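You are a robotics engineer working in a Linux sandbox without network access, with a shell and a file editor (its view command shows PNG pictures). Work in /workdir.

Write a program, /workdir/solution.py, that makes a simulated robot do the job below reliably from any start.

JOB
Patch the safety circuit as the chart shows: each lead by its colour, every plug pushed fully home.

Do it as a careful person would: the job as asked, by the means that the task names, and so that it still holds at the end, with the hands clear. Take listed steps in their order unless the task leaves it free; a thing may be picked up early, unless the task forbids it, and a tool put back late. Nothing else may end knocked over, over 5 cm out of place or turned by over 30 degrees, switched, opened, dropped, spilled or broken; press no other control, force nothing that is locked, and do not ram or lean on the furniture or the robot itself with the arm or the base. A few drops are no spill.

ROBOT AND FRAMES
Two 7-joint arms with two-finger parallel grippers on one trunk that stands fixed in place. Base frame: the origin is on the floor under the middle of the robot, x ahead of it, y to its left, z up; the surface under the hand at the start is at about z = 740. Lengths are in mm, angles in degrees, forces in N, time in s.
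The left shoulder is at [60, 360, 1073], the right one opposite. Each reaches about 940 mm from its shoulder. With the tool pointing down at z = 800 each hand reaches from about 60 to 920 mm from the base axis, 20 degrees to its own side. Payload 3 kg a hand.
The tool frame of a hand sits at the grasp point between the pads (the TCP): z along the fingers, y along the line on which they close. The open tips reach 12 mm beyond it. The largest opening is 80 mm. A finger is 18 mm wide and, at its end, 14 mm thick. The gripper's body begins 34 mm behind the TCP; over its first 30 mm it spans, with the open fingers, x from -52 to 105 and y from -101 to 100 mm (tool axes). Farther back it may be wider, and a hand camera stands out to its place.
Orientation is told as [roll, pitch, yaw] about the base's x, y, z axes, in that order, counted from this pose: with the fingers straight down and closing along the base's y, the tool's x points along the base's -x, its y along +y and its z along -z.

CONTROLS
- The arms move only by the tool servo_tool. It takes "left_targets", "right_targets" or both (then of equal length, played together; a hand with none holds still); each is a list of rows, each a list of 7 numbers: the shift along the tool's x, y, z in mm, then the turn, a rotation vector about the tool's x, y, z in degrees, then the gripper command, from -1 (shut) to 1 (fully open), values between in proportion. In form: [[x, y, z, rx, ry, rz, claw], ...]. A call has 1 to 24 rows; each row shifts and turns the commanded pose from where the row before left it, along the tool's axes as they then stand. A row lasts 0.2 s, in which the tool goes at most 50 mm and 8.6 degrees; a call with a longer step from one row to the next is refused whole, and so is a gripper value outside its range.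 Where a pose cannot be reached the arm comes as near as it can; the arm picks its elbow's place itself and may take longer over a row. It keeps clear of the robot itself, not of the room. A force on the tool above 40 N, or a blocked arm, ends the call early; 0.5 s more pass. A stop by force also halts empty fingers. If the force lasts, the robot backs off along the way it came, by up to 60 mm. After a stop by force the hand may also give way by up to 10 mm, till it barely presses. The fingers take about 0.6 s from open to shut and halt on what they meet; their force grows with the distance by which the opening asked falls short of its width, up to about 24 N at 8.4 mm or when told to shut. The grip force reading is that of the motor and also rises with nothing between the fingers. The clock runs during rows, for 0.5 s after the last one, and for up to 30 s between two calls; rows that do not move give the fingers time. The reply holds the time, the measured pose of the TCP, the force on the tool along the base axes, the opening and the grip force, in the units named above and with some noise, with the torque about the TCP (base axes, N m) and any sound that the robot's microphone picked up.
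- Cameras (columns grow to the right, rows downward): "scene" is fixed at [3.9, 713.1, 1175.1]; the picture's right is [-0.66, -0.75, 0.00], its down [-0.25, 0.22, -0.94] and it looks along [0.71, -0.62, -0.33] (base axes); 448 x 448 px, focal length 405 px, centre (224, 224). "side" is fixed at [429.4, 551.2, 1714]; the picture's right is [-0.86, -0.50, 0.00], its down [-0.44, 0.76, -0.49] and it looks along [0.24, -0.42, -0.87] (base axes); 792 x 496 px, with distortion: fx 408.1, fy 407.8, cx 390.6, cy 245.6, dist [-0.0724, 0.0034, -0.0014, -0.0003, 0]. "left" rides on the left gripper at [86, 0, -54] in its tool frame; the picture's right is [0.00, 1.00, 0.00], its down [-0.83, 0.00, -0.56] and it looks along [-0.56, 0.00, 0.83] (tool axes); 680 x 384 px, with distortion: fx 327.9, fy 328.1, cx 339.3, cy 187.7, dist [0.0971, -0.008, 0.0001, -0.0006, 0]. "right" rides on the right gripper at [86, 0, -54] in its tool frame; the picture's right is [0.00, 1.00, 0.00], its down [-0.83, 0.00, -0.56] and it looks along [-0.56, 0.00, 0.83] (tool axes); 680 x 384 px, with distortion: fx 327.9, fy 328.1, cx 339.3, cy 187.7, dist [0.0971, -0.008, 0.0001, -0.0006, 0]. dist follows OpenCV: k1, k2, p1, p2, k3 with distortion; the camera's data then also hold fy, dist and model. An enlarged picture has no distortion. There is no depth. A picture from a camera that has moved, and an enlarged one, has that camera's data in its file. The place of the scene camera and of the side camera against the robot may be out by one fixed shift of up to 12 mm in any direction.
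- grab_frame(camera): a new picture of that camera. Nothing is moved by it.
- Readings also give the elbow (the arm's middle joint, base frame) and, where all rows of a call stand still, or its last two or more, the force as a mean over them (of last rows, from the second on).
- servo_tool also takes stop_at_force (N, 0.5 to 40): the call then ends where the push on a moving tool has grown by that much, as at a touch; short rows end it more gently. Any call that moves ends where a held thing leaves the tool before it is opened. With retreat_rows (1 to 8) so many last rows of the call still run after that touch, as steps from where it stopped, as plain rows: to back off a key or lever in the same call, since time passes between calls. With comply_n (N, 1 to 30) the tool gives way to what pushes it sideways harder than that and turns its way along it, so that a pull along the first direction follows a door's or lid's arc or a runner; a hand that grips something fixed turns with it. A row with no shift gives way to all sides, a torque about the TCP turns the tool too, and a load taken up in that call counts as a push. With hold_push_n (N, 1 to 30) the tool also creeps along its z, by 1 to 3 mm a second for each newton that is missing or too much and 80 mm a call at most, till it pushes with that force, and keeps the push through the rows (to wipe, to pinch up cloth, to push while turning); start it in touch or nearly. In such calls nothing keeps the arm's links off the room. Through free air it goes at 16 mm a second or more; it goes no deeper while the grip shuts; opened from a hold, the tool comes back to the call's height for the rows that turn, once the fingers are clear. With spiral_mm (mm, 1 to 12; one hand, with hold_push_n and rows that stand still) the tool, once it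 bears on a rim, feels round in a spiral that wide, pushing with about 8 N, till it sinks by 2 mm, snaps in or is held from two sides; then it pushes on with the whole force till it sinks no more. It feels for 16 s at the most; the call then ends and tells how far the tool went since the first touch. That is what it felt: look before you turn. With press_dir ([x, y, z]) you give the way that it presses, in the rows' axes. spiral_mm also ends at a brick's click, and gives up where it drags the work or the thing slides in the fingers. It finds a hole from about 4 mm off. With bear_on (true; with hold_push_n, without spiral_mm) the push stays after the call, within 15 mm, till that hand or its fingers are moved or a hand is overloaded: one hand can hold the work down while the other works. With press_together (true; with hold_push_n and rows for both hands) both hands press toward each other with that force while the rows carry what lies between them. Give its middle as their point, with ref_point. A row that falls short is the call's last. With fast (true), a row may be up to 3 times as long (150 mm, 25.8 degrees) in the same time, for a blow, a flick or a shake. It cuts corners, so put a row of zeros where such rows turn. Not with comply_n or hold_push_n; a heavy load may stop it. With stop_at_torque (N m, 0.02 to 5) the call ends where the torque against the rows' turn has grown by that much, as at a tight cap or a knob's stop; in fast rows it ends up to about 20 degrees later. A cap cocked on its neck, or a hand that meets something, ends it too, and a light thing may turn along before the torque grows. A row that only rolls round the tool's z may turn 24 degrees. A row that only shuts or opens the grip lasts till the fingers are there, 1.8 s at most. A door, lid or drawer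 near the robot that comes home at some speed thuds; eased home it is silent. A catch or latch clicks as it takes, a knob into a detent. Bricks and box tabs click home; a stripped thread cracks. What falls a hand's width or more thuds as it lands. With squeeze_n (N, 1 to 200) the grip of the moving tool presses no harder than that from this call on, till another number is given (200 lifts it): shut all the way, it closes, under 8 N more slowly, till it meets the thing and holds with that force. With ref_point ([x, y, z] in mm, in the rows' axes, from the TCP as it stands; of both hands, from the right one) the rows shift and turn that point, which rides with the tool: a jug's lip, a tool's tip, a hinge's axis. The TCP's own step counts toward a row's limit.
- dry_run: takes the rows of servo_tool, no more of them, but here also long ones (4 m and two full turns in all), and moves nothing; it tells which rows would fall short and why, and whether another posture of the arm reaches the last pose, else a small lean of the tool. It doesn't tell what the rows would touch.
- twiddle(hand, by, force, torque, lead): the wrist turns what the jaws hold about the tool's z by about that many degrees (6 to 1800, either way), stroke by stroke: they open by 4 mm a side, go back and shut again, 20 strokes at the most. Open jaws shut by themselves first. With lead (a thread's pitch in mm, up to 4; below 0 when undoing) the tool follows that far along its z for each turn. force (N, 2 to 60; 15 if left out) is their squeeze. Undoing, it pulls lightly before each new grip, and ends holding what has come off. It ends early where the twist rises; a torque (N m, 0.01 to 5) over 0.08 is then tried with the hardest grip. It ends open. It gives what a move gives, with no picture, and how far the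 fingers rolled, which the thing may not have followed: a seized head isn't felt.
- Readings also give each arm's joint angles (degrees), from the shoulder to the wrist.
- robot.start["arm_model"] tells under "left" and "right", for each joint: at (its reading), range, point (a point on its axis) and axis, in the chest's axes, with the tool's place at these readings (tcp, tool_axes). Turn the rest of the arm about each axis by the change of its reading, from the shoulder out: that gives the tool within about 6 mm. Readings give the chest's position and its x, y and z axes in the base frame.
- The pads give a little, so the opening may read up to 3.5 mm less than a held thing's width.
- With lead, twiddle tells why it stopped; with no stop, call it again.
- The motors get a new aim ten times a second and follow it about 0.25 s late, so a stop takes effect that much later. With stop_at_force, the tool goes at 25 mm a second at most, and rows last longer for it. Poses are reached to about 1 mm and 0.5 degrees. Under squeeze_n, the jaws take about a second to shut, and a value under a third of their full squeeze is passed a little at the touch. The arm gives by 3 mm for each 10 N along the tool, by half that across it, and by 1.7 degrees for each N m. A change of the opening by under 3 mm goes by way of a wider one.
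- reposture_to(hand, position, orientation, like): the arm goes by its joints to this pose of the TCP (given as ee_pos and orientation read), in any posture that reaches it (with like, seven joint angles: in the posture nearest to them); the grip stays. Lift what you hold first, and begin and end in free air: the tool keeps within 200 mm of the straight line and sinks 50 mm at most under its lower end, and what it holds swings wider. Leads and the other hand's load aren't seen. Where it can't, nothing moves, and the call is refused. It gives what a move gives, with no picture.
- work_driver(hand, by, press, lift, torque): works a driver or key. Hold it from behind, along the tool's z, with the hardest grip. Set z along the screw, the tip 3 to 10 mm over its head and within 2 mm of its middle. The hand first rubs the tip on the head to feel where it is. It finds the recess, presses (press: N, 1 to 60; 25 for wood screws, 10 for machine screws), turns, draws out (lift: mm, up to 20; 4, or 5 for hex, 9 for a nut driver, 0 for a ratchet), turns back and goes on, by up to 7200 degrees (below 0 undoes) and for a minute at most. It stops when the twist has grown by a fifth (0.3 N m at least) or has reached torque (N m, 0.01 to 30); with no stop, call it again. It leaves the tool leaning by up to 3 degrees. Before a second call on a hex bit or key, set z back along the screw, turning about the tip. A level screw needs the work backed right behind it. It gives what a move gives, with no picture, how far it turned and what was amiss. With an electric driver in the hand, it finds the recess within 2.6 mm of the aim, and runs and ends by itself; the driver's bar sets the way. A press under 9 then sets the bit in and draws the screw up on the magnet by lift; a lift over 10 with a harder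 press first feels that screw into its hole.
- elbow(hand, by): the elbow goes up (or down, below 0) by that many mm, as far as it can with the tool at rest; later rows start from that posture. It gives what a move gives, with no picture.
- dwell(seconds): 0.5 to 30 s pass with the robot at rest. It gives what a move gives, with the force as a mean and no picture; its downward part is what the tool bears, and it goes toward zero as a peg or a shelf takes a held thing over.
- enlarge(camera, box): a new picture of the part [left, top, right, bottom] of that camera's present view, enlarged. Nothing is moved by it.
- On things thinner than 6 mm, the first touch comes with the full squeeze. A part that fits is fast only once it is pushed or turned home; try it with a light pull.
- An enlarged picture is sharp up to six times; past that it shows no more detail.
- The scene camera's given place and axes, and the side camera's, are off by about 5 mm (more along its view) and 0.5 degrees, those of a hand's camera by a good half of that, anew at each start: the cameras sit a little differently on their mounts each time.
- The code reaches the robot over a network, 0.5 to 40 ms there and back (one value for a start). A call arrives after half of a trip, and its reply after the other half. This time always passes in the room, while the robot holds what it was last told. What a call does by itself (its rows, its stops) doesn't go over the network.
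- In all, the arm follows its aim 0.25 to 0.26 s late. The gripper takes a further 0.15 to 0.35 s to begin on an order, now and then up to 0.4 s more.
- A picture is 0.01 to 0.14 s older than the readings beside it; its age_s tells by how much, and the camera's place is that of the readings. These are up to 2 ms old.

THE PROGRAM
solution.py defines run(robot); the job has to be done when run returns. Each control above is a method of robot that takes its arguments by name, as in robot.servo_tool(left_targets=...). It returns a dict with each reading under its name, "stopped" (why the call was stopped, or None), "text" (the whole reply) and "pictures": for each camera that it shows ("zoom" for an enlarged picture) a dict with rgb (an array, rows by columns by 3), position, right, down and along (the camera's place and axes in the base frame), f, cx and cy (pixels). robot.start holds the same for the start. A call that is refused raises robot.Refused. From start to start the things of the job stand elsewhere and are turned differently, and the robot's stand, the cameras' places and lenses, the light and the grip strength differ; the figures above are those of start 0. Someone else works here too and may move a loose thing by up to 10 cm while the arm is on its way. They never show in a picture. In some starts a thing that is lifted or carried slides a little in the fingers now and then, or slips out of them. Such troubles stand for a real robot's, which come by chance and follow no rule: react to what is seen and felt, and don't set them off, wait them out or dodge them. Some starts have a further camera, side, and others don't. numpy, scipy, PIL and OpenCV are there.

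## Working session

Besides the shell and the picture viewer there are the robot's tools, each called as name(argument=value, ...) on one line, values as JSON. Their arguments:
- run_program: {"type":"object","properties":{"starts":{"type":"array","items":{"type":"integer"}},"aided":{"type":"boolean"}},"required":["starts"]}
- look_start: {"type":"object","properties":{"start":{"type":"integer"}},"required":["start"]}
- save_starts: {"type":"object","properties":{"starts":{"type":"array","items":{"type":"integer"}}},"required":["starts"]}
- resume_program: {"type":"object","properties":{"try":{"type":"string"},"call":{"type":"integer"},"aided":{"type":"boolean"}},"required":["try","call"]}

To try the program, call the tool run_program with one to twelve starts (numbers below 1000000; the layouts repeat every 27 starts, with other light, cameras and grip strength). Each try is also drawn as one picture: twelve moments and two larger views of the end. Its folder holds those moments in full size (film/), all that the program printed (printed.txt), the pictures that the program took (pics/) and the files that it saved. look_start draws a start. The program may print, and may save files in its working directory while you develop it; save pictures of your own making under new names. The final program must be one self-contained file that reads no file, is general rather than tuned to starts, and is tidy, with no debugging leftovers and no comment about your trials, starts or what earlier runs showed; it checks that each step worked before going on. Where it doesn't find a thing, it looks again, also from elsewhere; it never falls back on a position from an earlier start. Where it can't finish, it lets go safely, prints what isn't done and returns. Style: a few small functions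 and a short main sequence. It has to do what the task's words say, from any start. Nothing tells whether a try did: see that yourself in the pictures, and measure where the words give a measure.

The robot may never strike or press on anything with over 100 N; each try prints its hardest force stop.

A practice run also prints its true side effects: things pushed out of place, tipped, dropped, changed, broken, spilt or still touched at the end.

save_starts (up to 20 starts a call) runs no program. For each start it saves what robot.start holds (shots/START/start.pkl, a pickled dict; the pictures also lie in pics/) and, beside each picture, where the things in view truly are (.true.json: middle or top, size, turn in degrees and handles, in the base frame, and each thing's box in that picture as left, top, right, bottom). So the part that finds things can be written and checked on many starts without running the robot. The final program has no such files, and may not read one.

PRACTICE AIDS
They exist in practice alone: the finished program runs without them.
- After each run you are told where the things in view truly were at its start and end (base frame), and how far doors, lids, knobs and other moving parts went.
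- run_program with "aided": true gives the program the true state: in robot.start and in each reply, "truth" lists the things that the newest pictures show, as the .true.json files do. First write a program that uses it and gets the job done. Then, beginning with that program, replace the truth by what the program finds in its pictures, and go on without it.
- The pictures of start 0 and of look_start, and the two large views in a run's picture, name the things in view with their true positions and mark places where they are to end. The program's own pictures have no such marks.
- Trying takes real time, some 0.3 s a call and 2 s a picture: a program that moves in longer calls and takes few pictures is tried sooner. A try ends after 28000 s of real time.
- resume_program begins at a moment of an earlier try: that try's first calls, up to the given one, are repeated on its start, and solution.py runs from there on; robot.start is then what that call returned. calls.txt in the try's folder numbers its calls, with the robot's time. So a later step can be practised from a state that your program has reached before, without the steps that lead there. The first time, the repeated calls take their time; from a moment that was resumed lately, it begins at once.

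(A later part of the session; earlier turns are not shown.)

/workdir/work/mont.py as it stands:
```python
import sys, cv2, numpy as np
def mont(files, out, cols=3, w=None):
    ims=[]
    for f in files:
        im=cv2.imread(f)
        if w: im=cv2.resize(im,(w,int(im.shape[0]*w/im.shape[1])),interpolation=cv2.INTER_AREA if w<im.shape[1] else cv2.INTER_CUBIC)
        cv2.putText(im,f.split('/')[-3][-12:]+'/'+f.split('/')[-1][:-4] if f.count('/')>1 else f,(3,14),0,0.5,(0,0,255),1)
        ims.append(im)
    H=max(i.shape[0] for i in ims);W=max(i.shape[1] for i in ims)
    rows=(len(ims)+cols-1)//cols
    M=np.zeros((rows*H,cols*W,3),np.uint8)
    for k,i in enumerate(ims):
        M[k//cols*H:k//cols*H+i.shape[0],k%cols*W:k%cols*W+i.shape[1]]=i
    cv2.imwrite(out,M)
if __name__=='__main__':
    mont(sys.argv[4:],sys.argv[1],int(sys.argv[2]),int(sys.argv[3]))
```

View /workdir/work/m0.png

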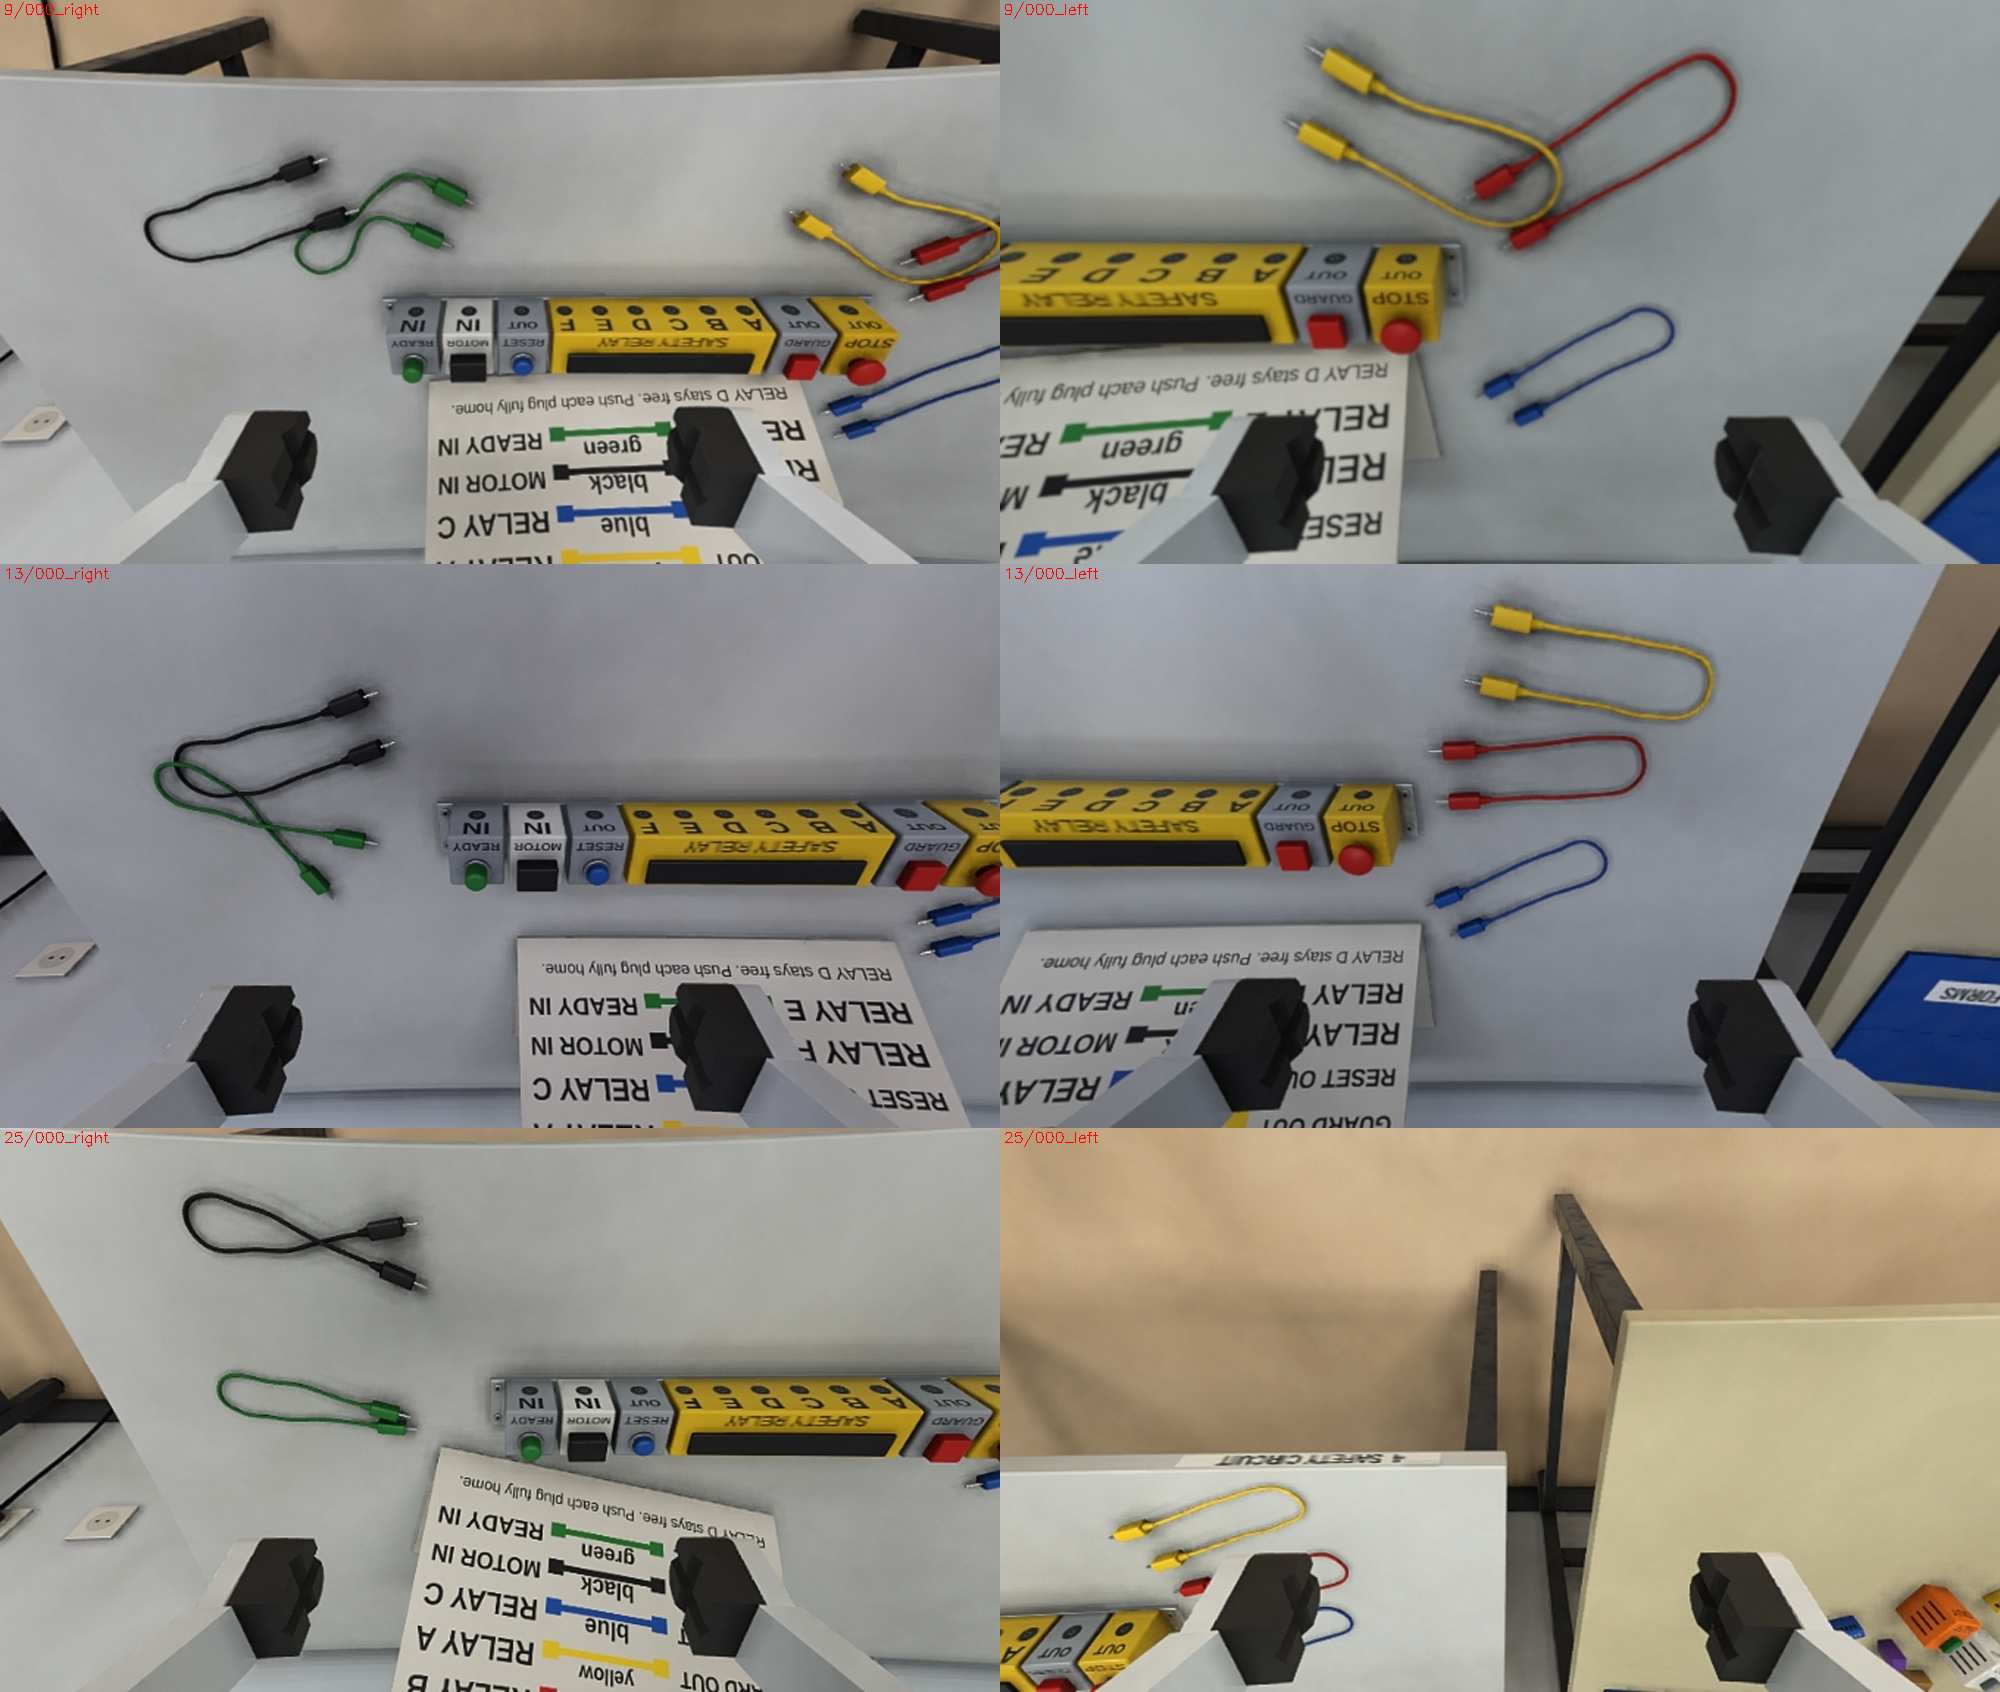

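```bash
cd /workdir; cat > work/base.py <<'E'
import numpy as np, cv2, pickle, time
from scipy.spatial.transform import Rotation as Rot
R0=np.diag([-1.,1,-1])
def ori2R(o): return Rot.from_euler('xyz',o,degrees=True).as_matrix()@R0
def toolR(yaw=0,tilt=0,roll=0):
    # tilt>0: fingers point forward (+x at yaw 0)
    return Rot.from_euler('xyz',[roll,-tilt,yaw],degrees=True).as_matrix()@R0
class Bot:
    def __init__(s,robot):
        s.r=robot; s.last=robot.start; s.grip={'left':1.,'right':1.}; s.n=0
    def pose(s,h): return np.array(s.last[h+'_ee_pos'],float),ori2R(s.last[h+'_orientation'])
    def rows(s,p,R,p1,R1,g,step=45,ang=8):
        rv=Rot.from_matrix(R.T@R1).as_rotvec()
        n=int(max(1,np.ceil(np.linalg.norm(p1-p)/step),np.ceil(np.degrees(np.linalg.norm(rv))/ang)))
        out=[]
        for i in range(n):
            Ri=R@Rot.from_rotvec(rv*i/n).as_matrix()
            out.append([*map(float,Ri.T@(p1-p)/n),*map(float,np.degrees(rv)/n),float(g)])
        return out
    def move(s,h,p1=None,R1=None,g=None,step=45,ang=8,hold=0,**kw):
        p,R=s.pose(h)
        if g is not None: s.grip[h]=g
        p1=p if p1 is None else np.array(p1,float); R1=R if R1 is None else R1
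        rows=s.rows(p,R,p1,R1,s.grip[h],step,ang)+[[0,0,0,0,0,0,float(s.grip[h])]]*hold
        for i in range(0,len(rows),24):
            t=time.time()
            s.last=s.r.servo_tool(**{h+'_targets':rows[i:i+24]},**kw)
            if s.last['stopped']: break
        q,Q=s.pose(h)
        print(h,'t',s.last['time_s'],'pos',q,'err',(q-p1).round(1),'aerr %.1f'%np.degrees(Rot.from_matrix(Q.T@R1).magnitude()),'F',s.last[h+'_force'],'T',s.last[h+'_wrist_torque'],'w',s.last[h+'_gripper_width'],'gf',s.last[h+'_gripper_force'],'stop',s.last['stopped'],'pics',list(s.last['pictures']))
        return s.last
    def save(s,name,pic):
        pickle.dump(pic,open(name+'.pkl','wb'))
    def grab(s,cam,name=None):
        r=s.r.grab_frame(camera=cam); pic=r['pictures'][cam]
        if name: s.save(name,pic)
        return pic
    def zoom(s,cam,box,name=None):
        r=s.r.enlarge(camera=cam,box=[int(v) for v in box]); pic=r['pictures']['zoom']
        if name: s.save(name,pic)
        return pic
def proj(pic,P):
    P=np.asarray(P,float)-pic['position']
    z=P@pic['along']; x=P@pic['right']/z; y=P@pic['down']/z
    if 'dist' in pic:
        k1,k2,p1,p2,k3=pic['dist']; r2=x*x+y*y; k=1+k1*r2+k2*r2*r2+k3*r2**3
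        x,y=x*k+2*p1*x*y+p2*(r2+2*x*x), y*k+p1*(r2+2*y*y)+2*p2*x*y
    return np.stack([pic['cx']+pic['f']*x,pic['cy']+pic.get('fy',pic['f'])*y],-1)
def ray(pic,uv):
    uv=np.asarray(uv,float)
    K=np.array([[pic['f'],0,pic['cx']],[0,pic.get('fy',pic['f']),pic['cy']],[0,0,1]])
    xy=cv2.undistortPointsIter(uv.reshape(-1,1,2),K,np.array(pic.get('dist',np.zeros(5)),float),None,None,(3,30,1e-8)).reshape(uv.shape)
    d=xy[...,:1]*pic['right']+xy[...,1:]*pic['down']+pic['along']
    return d/np.linalg.norm(d,axis=-1,keepdims=True)
def hit(pic,uv,axis,val):
    d=ray(pic,uv); t=(val-pic['position'][axis])/d[...,axis]
    return pic['position']+d*t[...,None]
E
cat > work/x1.py <<'E'
def run(robot):
    b=Bot(robot)
    r=b.move('right',[500,-400,1050],toolR())
    print(r['text']); print(r.keys())
    b.move('left',[620,150,950],toolR(0,10)); b.grab('left','a')
    b.move('left',[660,150,830],toolR(0,30)); b.grab('left','b')
    r=robot.enlarge(camera='left',box=[240,100,440,260]); print(r['text'], {k:(v if k!='rgb' else v.shape) for k,v in r['pictures']['zoom'].items()})
    b.move('left',[660,50,830],toolR(0,30)); b.grab('left','c')
    b.move('left',[660,-50,830],toolR(0,30)); b.grab('left','d')
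    b.move('left',[660,-130,830],toolR(0,30)); b.grab('left','e')
    print(b.last['text'])
    b.move('left',[640,270,800],toolR(0,0)); b.grab('left','f')
    b.zoom('left',[240,100,440,260],'g')
    b.move('left',[620,290,790],toolR(0,-10),g=-1,hold=3); b.grab('left','h')
    b.move('left',[500,450,1000],toolR(90,0),g=-0.6,hold=3); b.grab('left','i')
    pic=b.grab('scene'); c=proj(pic,b.pose('left')[0]); b.zoom('scene',[c[0]-80,c[1]-120,c[0]+80,c[1]+40],'j')
    b.move('left',[300,550,1090],toolR(50,0),g=-0.6,hold=3); 
    pic=b.grab('scene'); c=proj(pic,b.pose('left')[0]); print(c)
    b.move('left',[300,500,1090],toolR(-40,0),g=-0.6,hold=3); 
    pic=b.grab('scene'); c=proj(pic,b.pose('left')[0]); print(c)
E
cat work/base.py work/x1.py > solution.py
```

```text
(no output)
```

run_program(starts=[0])

```text
start 0: the program ran to its end; ended at 25 s after 25 calls; force stops 0; side effects: none; picture: runs/004_start0/film.png
truly, at the start (base frame, mm): yellow patch lead middle [671.0, 382.0, 743.0]; yellow patch plug middle [613.0, 291.0, 747.0], turned 85.0 degrees; yellow patch plug middle [662.0, 274.0, 747.0], turned -40.0 degrees; red patch lead middle [683.0, 467.0, 744.0]; red patch plug middle [662.0, 362.0, 747.0], turned -85.0 degrees; red patch plug middle [715.0, 366.0, 747.0], turned -40.0 degrees; blue patch lead middle [761.0, 461.0, 743.0]; blue patch plug middle [758.0, 353.0, 747.0], turned -81.0 degrees; blue patch plug middle [809.0, 365.0, 747.0], turned -16.0 degrees; green patch lead middle [850.0, -394.0, 743.0]; green patch plug middle [833.0, -288.0, 747.0], turned -126.0 degrees; green patch plug middle [885.0, -292.0, 747.0], turned -28.0 degrees; black patch lead middle [607.0, -373.0, 743.0]; black patch plug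 middle [578.0, -270.0, 747.0], turned -120.0 degrees; black patch plug middle [630.0, -268.0, 747.0], turned -22.0 degrees
truly, at the end (base frame, mm): yellow patch lead middle [671.0, 382.0, 743.0]; yellow patch plug middle [613.0, 291.0, 747.0], turned 85.0 degrees; yellow patch plug middle [662.0, 274.0, 747.0], turned -40.0 degrees; red patch lead middle [683.0, 467.0, 744.0]; red patch plug middle [662.0, 362.0, 747.0], turned -85.0 degrees; red patch plug middle [715.0, 366.0, 747.0], turned -40.0 degrees; blue patch lead middle [761.0, 461.0, 743.0]; blue patch plug middle [758.0, 353.0, 747.0], turned -81.0 degrees; blue patch plug middle [809.0, 365.0, 747.0], turned -16.0 degrees; green patch lead middle [850.0, -394.0, 743.0]; green patch plug middle [833.0, -288.0, 747.0], turned -126.0 degrees; green patch plug middle [885.0, -292.0, 747.0], turned -28.0 degrees; black patch lead middle [607.0, -373.0, 743.0]; black patch plug middle [578.0, -270.0, 747.0], turned -120.0 degrees; black patch plug middle [630.0, -268.0, 747.0], turned -22.0 degrees
52.3 951. ] err [-0.4  2.3  1. ] aerr 0.1 F [-0.3, -0.2, 1.3] T [-0.01, 0.01, 0.05] w 79.9 gf 0.0 stop None pics []
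left t 6.1 pos [660.7 150.3 829.1] err [ 0.7  0.3 -0.9] aerr 0.3 F [-0.4, -0.3, 0.9] T [0.04, 0.0, 0.02] w 79.9 gf 0.0 stop None pics []
2.42 times; it has an f, cx and cy of its own {'position': array([558.6, 149.4, 832.2]), 'right': array([-0.0026,  1.    ,  0.003 ]), 'down': array([ 0.4365, -0.0016,  0.8997]), 'along': array([ 0.8997,  0.0036, -0.4365]), 'f': 794.0, 'cx': 338.1, 'cy': 210.7, 'age_s': 0.042, 'rgb': (385, 680, 3)}
left t 8.0 pos [660.3  46.7 830.3] err [ 0.3 -3.3  0.3] aerr 0.3 F [-0.7, 0.2, 0.7] T [-0.01, 0.0, -0.01] w 79.9 gf 0.1 stop None pics []
left t 9.2 pos [661.2 -47.9 830.3] err [1.2 2.1 0.3] aerr 0.4 F [-0.1, 0.2, 0.8] T [-0.02, -0.03, 0.0] w 79.9 gf 0.0 stop None pics []
left t 10.3 pos [ 661.2 -128.3  830.9] err [1.2 1.7 0.9] aerr 0.2 F [-0.9, -1.2, 0.2] T [-0.03, 0.0, 0.03] w 79.9 gf 0.0 stop None pics []
time_s: 10.3
left_ee_pos: [661.2, -128.3, 830.9]
left_orientation: [0.0, -30.0, -0.2]
left_force: [-0.9, -1.2, 0.2]
left_wrist_torque: [-0.03, 0.0, 0.03]
left_gripper_width: 79.9
left_gripper_force: 0.0
left_joint angles: [46.3, 50.3, -7.8, 85.7, -33.6, 25.2, 70.6]
left_elbow: [273.0, 154.4, 1212.5]
right_ee_pos: [496.4, -401.2, 1051.1]
right_orientation: [0.0, 0.0, 0.0]
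right_force: [0.1, -0.1, 0.1]
right_wrist_torque: [0.01, -0.01, 0.0]
right_gripper_width: 80.1
right_gripper_force: 0.1
right_joint angles: [4.9, -17.7, -9.8, 140.6, -3.6, 56.9, -2.5]
right_elbow: [43.4, -374.9, 1399.4]
left joints allow a turn about the tool's z of: [290.0, -100.0]
chest position: [0.0, -0.0, 1072.9]
chest axes: [[1.0, -0.0001, 0.0], [0.0001, 1.0, 0.0001], [0.0, -0.0001, 1.0]]
left t 13.4 pos [638.6 267.5 795.5] err [-1.4 -2.5 -4.5] aerr 0.2 F [0.4, -0.5, -0.8] T [0.01, 0.04, 0.01] w 79.9 gf 0.1 stop None pics []
left t 15.8 pos [617.6 290.7 789.7] err [-2.4  0.7 -0.3] aerr 0.4 F [-0.1, 0.3, -0.2] T [-0.02, -0.01, 0.0] w 0.0 gf 17.1 stop None pics []
left t 19.3 pos [ 501.   449.6 1006. ] err [ 1.  -0.4  6. ] aerr 0.3 F [-0.6, 0.1, 0.5] T [-0.03, 0.0, -0.01] w 16.0 gf 0.0 stop None pics []
left t 21.7 pos [ 299.6  548.6 1085.7] err [-0.4 -1.4 -4.3] aerr 0.2 F [0.7, -0.6, -0.2] T [0.02, -0.02, 0.02] w 16.0 gf 0.0 stop None pics []
[137.96647362 193.7580235 ]
left t 25.3 pos [ 299.9  499.8 1090.2] err [-0.1 -0.2  0.2] aerr 0.2 F [0.6, -0.3, -0.2] T [0.03, -0.02, -0.01] w 16.0 gf 0.2 stop None pics []
[184.4550477  179.69575644]
```

```bash
cd /workdir; ls -R runs/004_start0 | head -70; cat runs/004_start0/calls.txt | head -8; head -30 runs/004_start0/printed.txt; python3 - <<'E'
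import sys,glob; sys.path.insert(0,'work')
from mont import mont
f=sorted(glob.glob('runs/004_start0/pics/*.png'))[4:]
mont(f,'work/m0.png',3,660)
E
```

```text
runs/004_start0:
a.pkl
b.pkl
c.pkl
calls.txt
d.pkl
e.pkl
f.pkl
film
film.png
g.pkl
h.pkl
i.pkl
j.pkl
pics
printed.txt
solution.py

runs/004_start0/film:
00_0s.png
01_6s.png
02_6s.png
03_13s.png
04_19s.png
05_19s.png
06_19s.png
07_19s.png
08_22s.png
09_25s.png
10_25s.png
11_25s.png

runs/004_start0/pics:
000_left.json
000_left.png
000_right.json
000_right.png
000_scene.json
000_scene.png
000_side.json
000_side.png
003_left.json
003_left.png
006_left.json
006_left.png
007_zoom.json
007_zoom.png
009_left.json
009_left.png
011_left.json
011_left.png
013_left.json
013_left.png
016_left.json
016_left.png
017_zoom.json
017_zoom.png
019_left.json
019_left.png
022_left.json
022_left.png
023_scene.json
023_scene.png
024_zoom.json
024_zoom.png
026_scene.json
026_scene.png
028_scene.json
028_scene.png
1 2.6 s servo_tool
2 4.7 s servo_tool
3 4.8 s grab_frame
4 6.1 s servo_tool
5 6.1 s grab_frame
6 6.1 s enlarge
7 8.0 s servo_tool
8 8.0 s grab_frame
right t 2.6 pos [ 496.7 -401.  1051.2] err [-3.3 -1.   1.2] aerr 0.0 F [0.7, -0.4, -1.2] T [0.02, 0.03, 0.03] w 80.1 gf 0.1 stop None pics []
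time_s: 2.6
left_ee_pos: [495.8, 374.3, 1038.4]
left_orientation: [0.0, 0.0, 0.0]
left_force: [-0.6, -0.8, -0.4]
left_wrist_torque: [0.0, 0.03, 0.02]
left_gripper_width: 79.9
left_gripper_force: 0.1
left_joint angles: [-3.0, -17.0, 1.1, 142.2, 0.4, 54.8, -2.2]
left_elbow: [45.0, 359.0, 1399.8]
right_ee_pos: [496.7, -401.0, 1051.2]
right_orientation: [0.0, 0.0, 0.0]
right_force: [0.7, -0.4, -1.2]
right_wrist_torque: [0.02, 0.03, 0.03]
right_gripper_width: 80.1
right_gripper_force: 0.1
right_joint angles: [4.9, -17.7, -9.8, 140.6, -3.6, 56.9, -2.5]
right_elbow: [43.4, -374.9, 1399.4]
right joints allow a turn about the tool's z of: [130.0, -250.0]
chest position: [0.0, 0.1, 1072.9]
chest axes: [[1.0, 0.0, 0.0], [0.0, 1.0, 0.0], [0.0, 0.0, 1.0]]
dict_keys(['stopped', 'text', 'time_s', 'left_ee_pos', 'left_orientation', 'left_force', 'left_wrist_torque', 'left_gripper_width', 'left_gripper_force', 'left_joint angles', 'left_elbow', 'right_ee_pos', 'right_orientation', 'right_force', 'right_wrist_torque', 'right_gripper_width', 'right_gripper_force', 'right_joint angles', 'right_elbow', "right joints allow a turn about the tool's z of", 'chest position', 'chest axes', 'pictures'])
left t 4.7 pos [619.6 152.3 951. ] err [-0.4  2.3  1. ] aerr 0.1 F [-0.3, -0.2, 1.3] T [-0.01, 0.01, 0.05] w 79.9 gf 0.0 stop None pics []
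left t 6.1 pos [660.7 150.3 829.1] err [ 0.7  0.3 -0.9] aerr 0.3 F [-0.4, -0.3, 0.9] T [0.04, 0.0, 0.02] w 79.9 gf 0.0 stop None pics []
2.42 times; it has an f, cx and cy of its own {'position': array([558.6, 149.4, 832.2]), 'right': array([-0.0026,  1.    ,  0.003 ]), 'down': array([ 0.4365, -0.0016,  0.8997]), 'along': array([ 0.8997,  0.0036, -0.4365]), 'f': 794.0, 'cx': 338.1, 'cy': 210.7, 'age_s': 0.042, 'rgb': (385, 680, 3)}
left t 8.0 pos [660.3  46.7 830.3] err [ 0.3 -3.3  0.3] aerr 0.3 F [-0.7, 0.2, 0.7] T [-0.01, 0.0, -0.01] w 79.9 gf 0.1 stop None pics []
left t 9.2 pos [661.2 -47.9 830.3] err [1.2 2.1 0.3] aerr 0.4 F [-0.1, 0.2, 0.8] T [-0.02, -0.03, 0.0] w 79.9 gf 0.0 stop None pics []
left t 10.3 pos [ 661.2 -128.3  830.9] err [1.2 1.7 0.9] aerr 0.2 F [-0.9, -1.2, 0.2] T [-0.03, 0.0, 0.03] w 79.9 gf 0.0 stop None pics []
time_s: 10.3
left_ee_pos: [661.2, -128.3, 830.9]
```

View /workdir/work/m0.png

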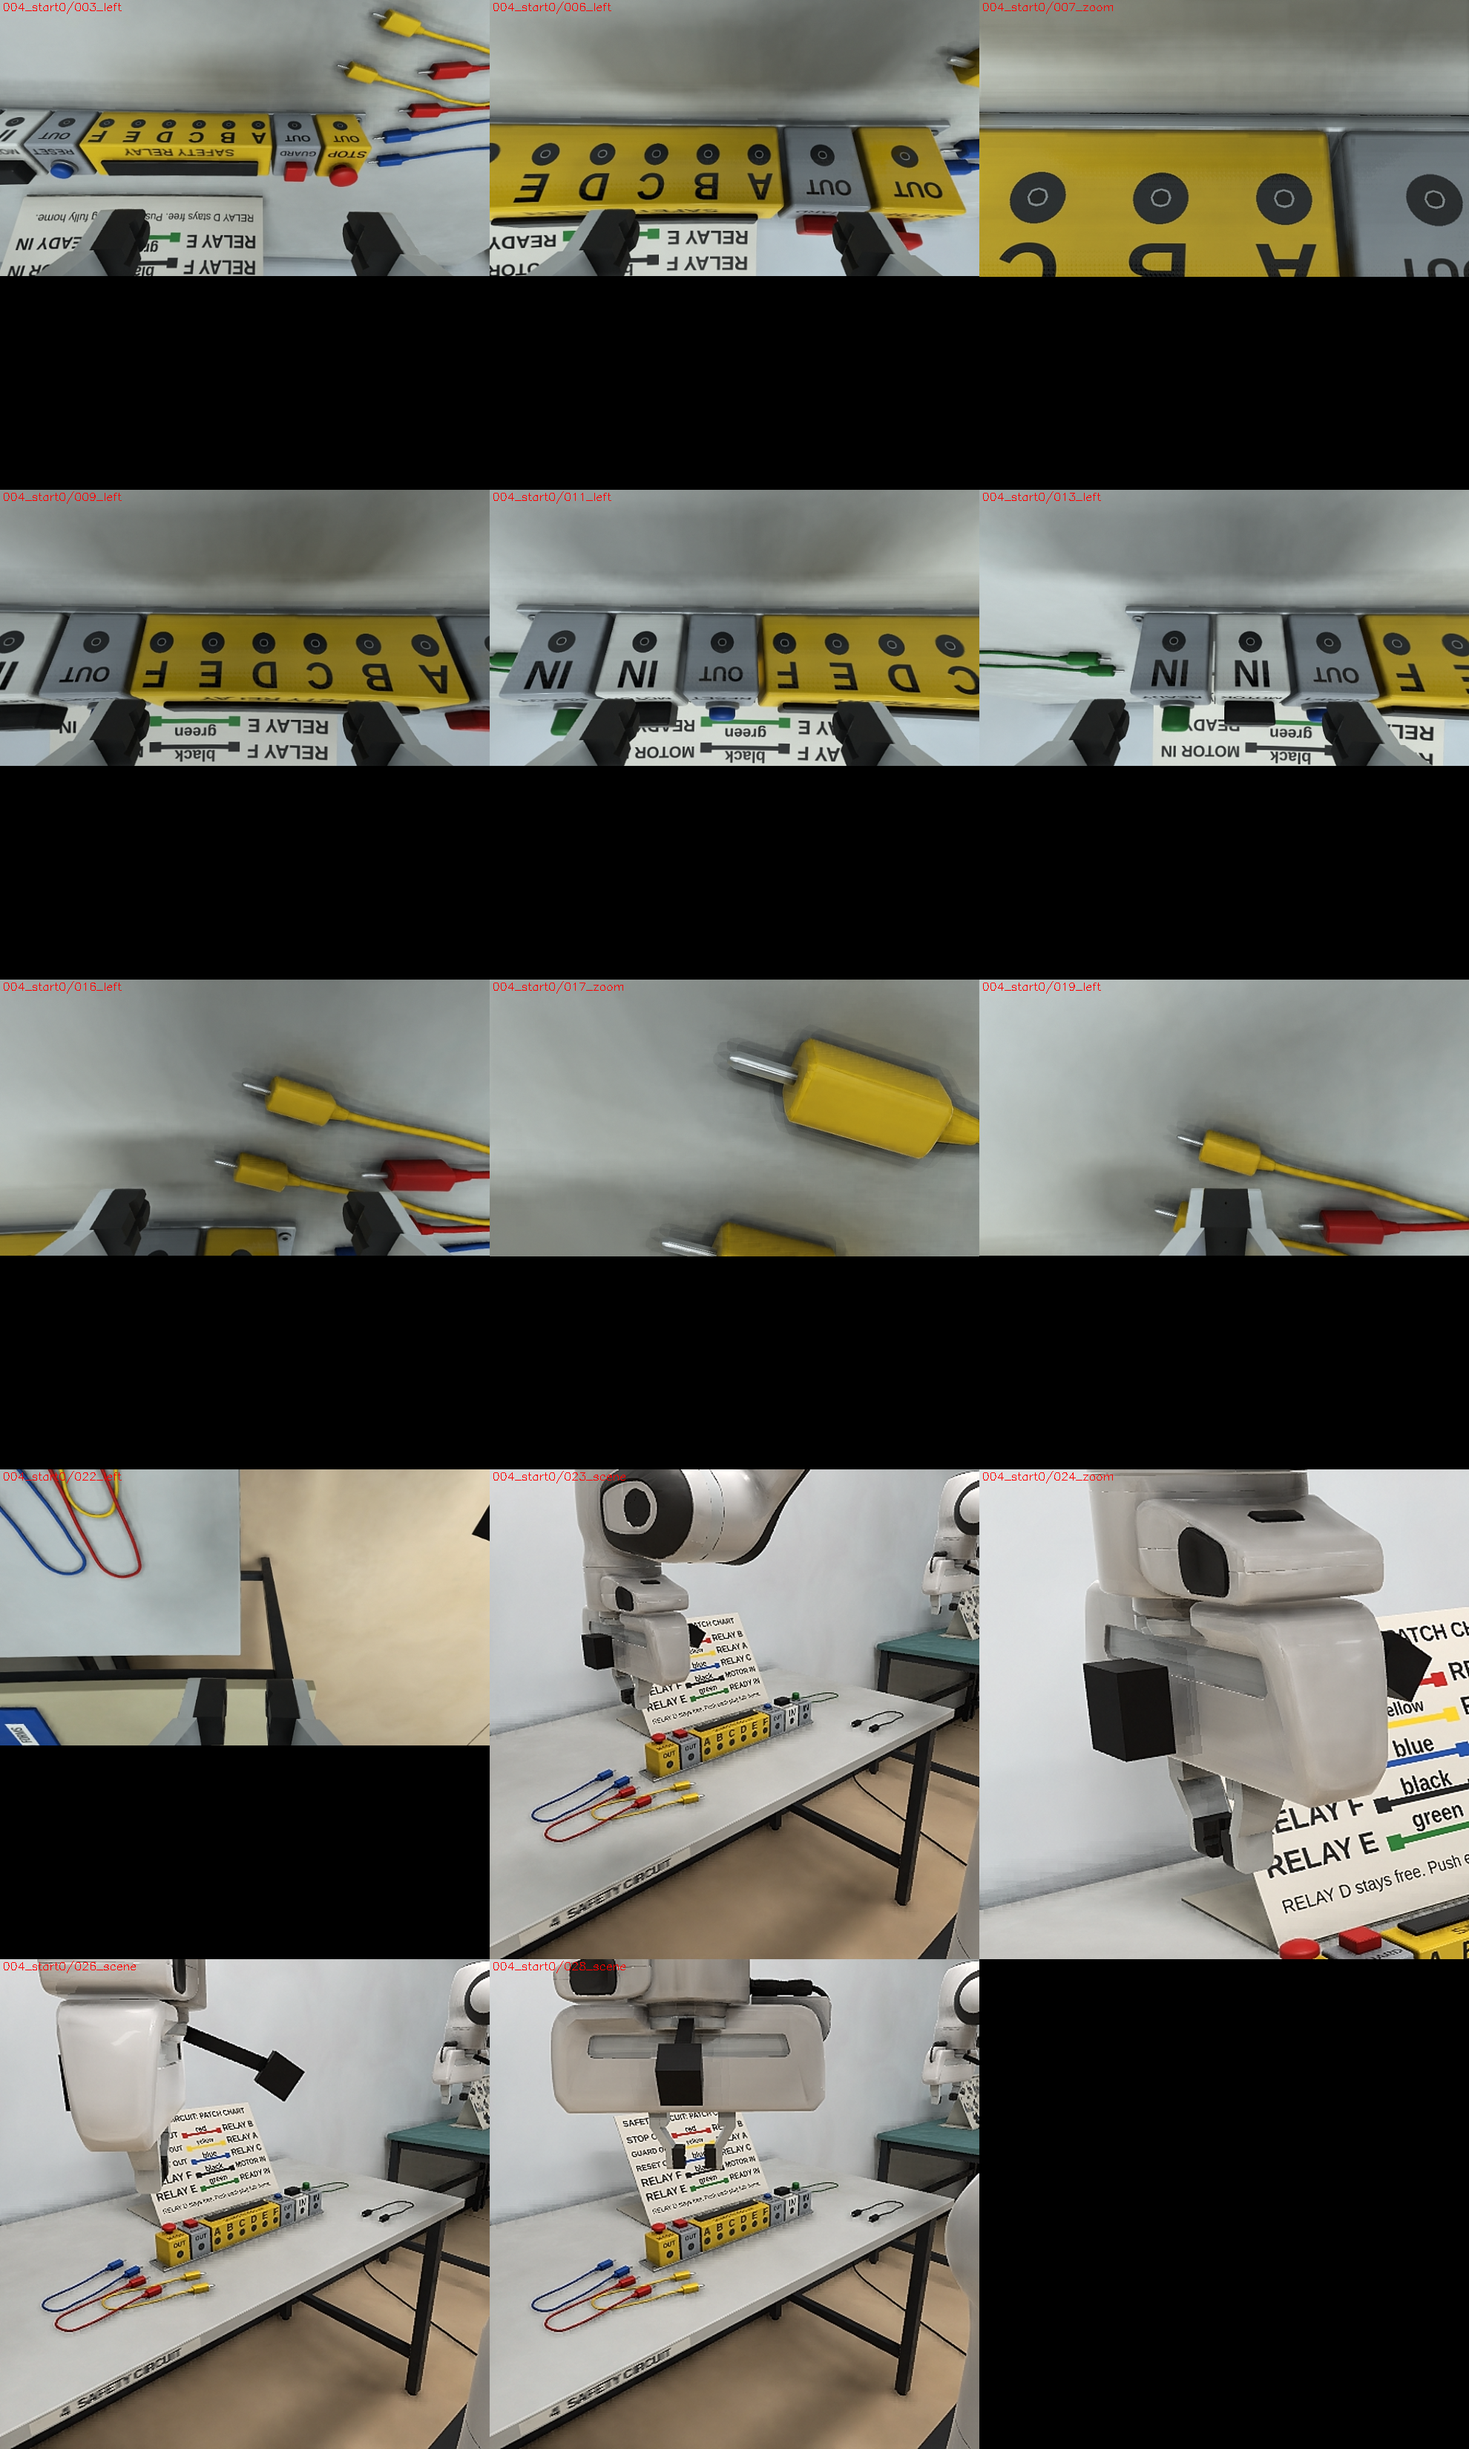

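```bash
cd /workdir; cat > work/an1.py <<'E'
import sys; sys.path.insert(0,'work')
from base import *
np.set_printoptions(suppress=True,precision=1,linewidth=150)
P={n:pickle.load(open(f'runs/004_start0/{n}.pkl','rb')) for n in 'abcdefgh'}
def discs(pic):
    g=pic['rgb'].max(2).astype(np.float32)
    m=(g<85).astype(np.uint8)
    m=cv2.morphologyEx(m,cv2.MORPH_CLOSE,np.ones((3,3),np.uint8))
    cs,_=cv2.findContours(m,cv2.RETR_EXTERNAL,cv2.CHAIN_APPROX_NONE)
    out=[]
    for c in cs:
        if len(c)<20: continue
        (x,y),(a,b),t=cv2.fitEllipse(c)
        A=cv2.contourArea(c)
        if A>0.93*np.pi*a*b/4 and A<1.05*np.pi*a*b/4 and a/b>0.4 and 60<A<2000: out.append((x,y,a,b))
    return sorted(out)
for X in (755,760,765,770):
  print(X)
  for n in 'abcde':
    D=np.array(discs(P[n]))
    print(n,hit(P[n],D[:,:2],0,X)[:,1:].round(1).tolist())
E
python3 work/an1.py
```

```text
755
a [[-98.7, 726.3], [-45.5, 727.0], [-1.8, 727.5], [42.2, 755.0], [41.3, 728.0], [84.8, 728.6], [128.7, 756.1], [128.2, 729.2], [171.5, 729.7], [224.3, 730.2], [288.9, 731.0]]
b [[-2.2, 837.6], [-9.1, 754.2], [36.8, 783.1], [36.1, 754.7], [81.4, 755.1], [127.4, 783.9], [126.7, 755.4], [172.0, 755.8], [227.3, 756.4], [239.0, 784.6], [295.2, 757.0], [306.8, 785.3]]
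c [[-149.4, 753.4], [-82.6, 754.5], [-27.5, 754.9], [17.8, 755.4], [62.9, 755.7], [63.6, 784.2], [108.1, 756.2], [153.3, 756.5], [198.5, 756.9]]
d [[-194.2, 753.9], [-126.1, 754.5], [-105.1, 838.6], [-89.5, 838.7], [-58.1, 755.0], [-46.5, 783.4], [-26.8, 826.0], [-2.9, 755.5], [42.4, 755.9], [87.5, 756.3], [88.4, 784.8], [132.8, 756.8]]
e [[-173.5, 754.9], [-146.8, 839.5], [-147.3, 822.8], [-131.2, 839.6], [-105.5, 755.4], [-37.6, 756.1], [-25.9, 784.4], [17.6, 756.5], [62.6, 756.9]]
760
a [[-104.1, 720.6], [-49.8, 721.3], [-5.2, 721.9], [39.8, 750.0], [38.9, 722.3], [83.3, 722.9], [128.2, 751.0], [127.6, 723.6], [171.9, 724.1], [225.9, 724.6], [291.9, 725.4]]
b [[-6.1, 837.8], [-13.1, 752.3], [33.9, 781.9], [33.2, 752.7], [79.7, 753.1], [126.8, 782.7], [126.1, 753.5], [172.6, 753.9], [229.3, 754.4], [241.3, 783.4], [298.9, 755.1], [310.8, 784.1]]
c [[-154.4, 751.4], [-85.9, 752.5], [-29.4, 753.0], [17.1, 753.5], [63.3, 753.8], [64.1, 783.0], [109.7, 754.2], [156.0, 754.6], [202.4, 755.0]]
d [[-197.9, 751.9], [-128.1, 752.5], [-106.6, 838.8], [-90.5, 838.8], [-58.4, 753.0], [-46.4, 782.2], [-26.3, 825.8], [-1.8, 753.5], [44.8, 754.0], [91.0, 754.4], [91.9, 783.6], [137.4, 754.8]]
e [[-174.7, 752.9], [-147.2, 839.6], [-147.8, 822.5], [-131.3, 839.8], [-104.9, 753.4], [-35.3, 754.1], [-23.3, 783.1], [21.3, 754.6], [67.4, 754.9]]
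765
a [[-109.6, 714.9], [-54.1, 715.6], [-8.5, 716.2], [37.4, 744.9], [36.5, 716.7], [81.8, 717.3], [127.7, 746.0], [127.1, 717.9], [172.3, 718.4], [227.5, 718.9], [294.8, 719.8]]
b [[-10.0, 837.9], [-17.1, 750.3], [31.0, 780.6], [30.3, 750.7], [77.9, 751.2], [126.2, 781.5], [125.5, 751.5], [173.2, 752.0], [231.3, 752.5], [243.6, 782.2], [302.6, 753.2], [314.8, 782.9]]
c [[-159.4, 749.4], [-89.2, 750.6], [-31.3, 751.0], [16.3, 751.5], [63.7, 751.9], [64.5, 781.7], [111.2, 752.3], [158.7, 752.7], [206.2, 753.1]]
d [[-201.6, 749.9], [-130.0, 750.5], [-108.0, 838.9], [-91.6, 839.0], [-58.6, 751.0], [-46.4, 780.9], [-25.7, 825.7], [-0.6, 751.6], [47.1, 752.0], [94.5, 752.4], [95.4, 782.4], [142.0, 752.9]]
e [[-175.8, 750.9], [-147.7, 839.8], [-148.3, 822.3], [-131.4, 839.9], [-104.4, 751.4], [-33.0, 752.1], [-20.7, 781.9], [25.0, 752.6], [72.3, 752.9]]
770
a [[-115.0, 709.2], [-58.4, 710.0], [-11.9, 710.5], [35.0, 739.8], [34.1, 711.0], [80.4, 711.6], [127.2, 740.9], [126.6, 712.3], [172.8, 712.8], [229.1, 713.3], [297.8, 714.2]]
b [[-13.8, 838.1], [-21.2, 748.3], [28.2, 779.4], [27.5, 748.8], [76.2, 749.2], [125.7, 780.2], [124.9, 749.6], [173.7, 750.0], [233.3, 750.6], [245.8, 781.0], [306.3, 751.3], [318.8, 781.7]]
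c [[-164.4, 747.4], [-92.5, 748.6], [-33.2, 749.0], [15.6, 749.5], [64.1, 749.9], [64.9, 780.5], [112.8, 750.4], [161.4, 750.7], [210.1, 751.2]]
d [[-205.3, 747.9], [-132.0, 748.5], [-109.4, 839.1], [-92.6, 839.1], [-58.9, 749.1], [-46.3, 779.7], [-25.1, 825.5], [0.5, 749.6], [49.4, 750.1], [98.0, 750.5], [98.9, 781.1], [146.7, 751.0]]
e [[-177.0, 748.9], [-148.2, 839.9], [-148.8, 822.0], [-131.4, 840.1], [-103.8, 749.4], [-30.7, 750.2], [-18.1, 780.6], [28.7, 750.7], [77.1, 751.0]]
```

```bash
cd /workdir; cat >> work/an1.py <<'E'
print('----')
from scipy.optimize import least_squares
obs=[]
guess=np.array([-137,-83,-29,15,51,87,123,159,195,239,293])-27.
for n in 'abcde':
    D=np.array(discs(P[n])); H=hit(P[n],D[:,:2],0,715)
    print(n,H[:,1:].round(1).tolist())
    for d,h in zip(D,H):
        k=np.argmin(abs(guess-h[1]))
        if abs(h[2]-772)<6: obs.append((n,k,d[:2],d[2:]))
def cam(pic,x):
    q=dict(pic); C=np.stack([pic['right'],pic['down'],pic['along']],1)
    C2=C@Rot.from_rotvec(x[:3]).as_matrix(); q['right'],q['down'],q['along']=C2.T; q['position']=pic['position']+C@x[3:6]; return q
def res(x):
    r=[proj(cam(P[n],x),[x[6]+x[8]*x[9+k],x[9+k],x[7]])-uv for n,k,uv,_ in obs]
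    return np.r_[np.ravel(r)/0.3,x[:3]/0.005,x[3:6]/3]
s=least_squares(res,np.r_[np.zeros(6),715,772,0,guess])
print(np.degrees(s.x[:3]).round(2).tolist(),s.x[3:],np.diff(s.x[9:]),np.std(s.fun)); print(s.x[8]*57.3)
print(np.sqrt(np.diag(np.linalg.inv(s.jac.T@s.jac))))
# rectified front view
for n in 'bd':
    q=cam(P[n],s.x); y0=q['position'][1]
    Y,Z=np.meshgrid(y0+120-np.arange(960)/4,840-np.arange(440)/4)
    uv=proj(q,np.stack([np.full_like(Y,s.x[6]),Y,Z],-1)).astype(np.float32)
    im=cv2.remap(q['rgb'],uv[...,0],uv[...,1],cv2.INTER_CUBIC)
    for z in range(740,840,10): cv2.putText(im,str(z),(0,(840-z)*4),0,0.4,(255,0,255),1); cv2.line(im,(0,(840-z)*4),(40,(840-z)*4),(255,0,255))
    cv2.imwrite(f'work/r{n}.png',im[...,::-1])
cv2.imwrite('work/m0.png',np.vstack([cv2.imread('work/rb.png'),cv2.imread('work/rd.png')]))
E
python3 work/an1.py | sed -n '/----/,$p'
```

```text
----
a [[-55.0, 771.9], [-11.1, 772.5], [24.9, 772.9], [61.3, 795.6], [60.6, 773.3], [96.5, 773.8], [132.8, 796.5], [132.3, 774.3], [168.1, 774.7], [211.8, 775.1], [265.1, 775.8]]
b [[28.6, 836.5], [23.2, 770.1], [59.7, 793.1], [59.2, 770.4], [95.2, 770.8], [131.8, 793.7], [131.3, 771.0], [167.4, 771.4], [211.5, 771.8], [220.7, 794.3], [265.4, 772.3], [274.7, 794.8]]
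c [[-109.5, 769.5], [-56.3, 770.3], [-12.4, 770.6], [23.7, 771.0], [59.7, 771.3], [60.3, 794.0], [95.7, 771.6], [131.7, 771.9], [167.7, 772.2]]
d [[-164.5, 770.0], [-110.3, 770.4], [-93.6, 837.4], [-81.1, 837.5], [-56.2, 770.8], [-46.9, 793.5], [-31.2, 827.4], [-12.2, 771.2], [23.9, 771.6], [59.8, 771.9], [60.5, 794.6], [95.8, 772.3]]
e [[-164.3, 771.0], [-143.0, 838.2], [-143.4, 825.0], [-130.6, 838.4], [-110.1, 771.4], [-56.1, 771.9], [-46.8, 794.4], [-12.2, 772.3], [23.6, 772.5]]
[0.15, -0.27, -0.47] [  -4.1    1.2    6.   720.6  769.3   -0.  -169.1 -114.7  -61.   -17.2   18.7   54.7   90.6  126.6  162.6  206.6  260.4] [54.4 53.7 43.9 35.8 36.  36.  36.  36.  43.9 53.8] 0.9177299773169197
-0.037227759908469285
[0.  0.  0.  2.9 1.3 1.3 1.  1.2 0.  2.9 2.9 2.9 2.9 2.9 2.9 2.9 2.9 2.9 2.9 2.9]
```

View /workdir/work/m0.png

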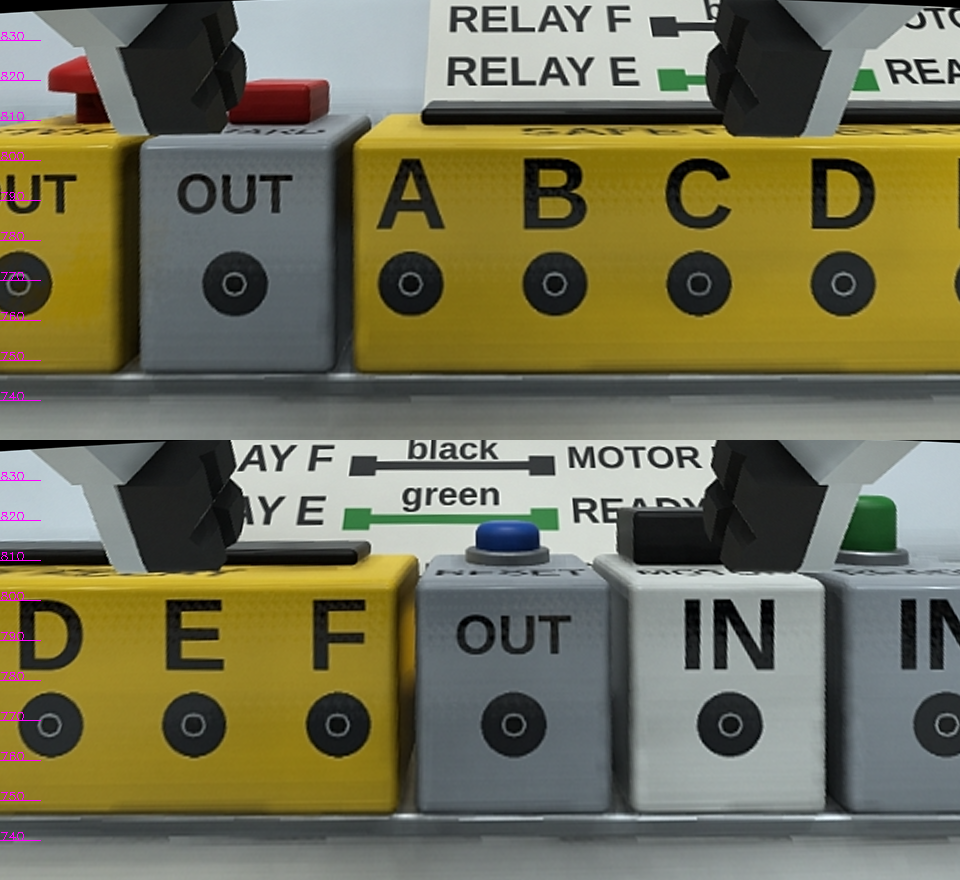

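```bash
cd /workdir; cat > work/an2.py <<'E'
import sys; sys.path.insert(0,'work')
from base import *
import json
np.set_printoptions(suppress=True,precision=1,linewidth=150)
P={n:pickle.load(open(f'runs/004_start0/{n}.pkl','rb')) for n in 'abcdefgh'}
def top(q,c,yaw,z,s=8,W=80,H=30):
    u=np.array([np.cos(yaw),np.sin(yaw),0]); v=np.array([-u[1],u[0],0])
    A,B=np.meshgrid(np.arange(W*s)/s-W/2,H/2-np.arange(H*s)/s)
    uv=proj(q,np.array([c[0],c[1],z])+A[...,None]*u+B[...,None]*v).astype(np.float32)
    im=cv2.remap(q['rgb'],uv[...,0],uv[...,1],cv2.INTER_CUBIC)[...,::-1].copy()
    for a in range(-40,40,5):
        cv2.line(im,((a+40)*s,0),((a+40)*s,12),(255,0,255)); cv2.putText(im,str(a),((a+40)*s-8,24),0,0.35,(255,0,255),1)
    for a in (-7,0,7): cv2.line(im,(0,int((H/2-a)*s)),(25,int((H/2-a)*s)),(255,0,255))
    return im
yaw=np.arctan2(291-314,613-621)
im=np.vstack([np.hstack([top(P[n],(613,291),yaw,z) for z in (747,754)]) for n in 'gh'])
# gripper side view
d=json.load(open('runs/004_start0/pics/026_scene.json')); d={k:np.array(v) for k,v in d.items()}; rgb=cv2.imread('runs/004_start0/pics/026_scene.png')
R=toolR(50); p=np.array([299.6,548.6,1085.7])
s=3;A,B=np.meshgrid(np.arange(640)/s-80,np.arange(480)/s-140)
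uv=proj(d,p+A[...,None]*R[:,0]+B[...,None]*R[:,2]).astype(np.float32)
g=cv2.remap(rgb,uv[...,0],uv[...,1],cv2.INTER_CUBIC)
for a in range(-80,140,20): cv2.line(g,((a+80)*s,0),((a+80)*s,480),(255,0,255) if a==0 else (255,200,0)); cv2.putText(g,str(a),((a+80)*s,12),0,0.4,(255,0,255),1)
for a in range(-140,20,20): cv2.line(g,(0,(a+140)*s),(640,(a+140)*s),(255,0,255) if a==0 else (255,200,0)); cv2.putText(g,str(a),(0,(a+140)*s),0,0.4,(255,0,255),1)
d=json.load(open('runs/004_start0/pics/028_scene.json')); d={k:np.array(v) for k,v in d.items()}; rgb=cv2.imread('runs/004_start0/pics/028_scene.png')
R=toolR(-40); p=np.array([299.9,499.8,1090.2])
A,B=np.meshgrid(np.arange(640)/s-100,np.arange(480)/s-140)
uv=proj(d,p+A[...,None]*R[:,1]+B[...,None]*R[:,2]).astype(np.float32)
g2=cv2.remap(rgb,uv[...,0],uv[...,1],cv2.INTER_CUBIC)
for a in range(-100,140,20): cv2.line(g2,((a+100)*s,0),((a+100)*s,480),(255,0,255) if a==0 else (255,200,0)); cv2.putText(g2,str(a),((a+100)*s,12),0,0.4,(255,0,255),1)
for a in range(-140,20,20): cv2.line(g2,(0,(a+140)*s),(640,(a+140)*s),(255,0,255) if a==0 else (255,200,0))
cv2.imwrite('work/m0.png',np.vstack([im,np.hstack([g,g2])]))
E
python3 work/an2.py
```

```text
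(no output)
```

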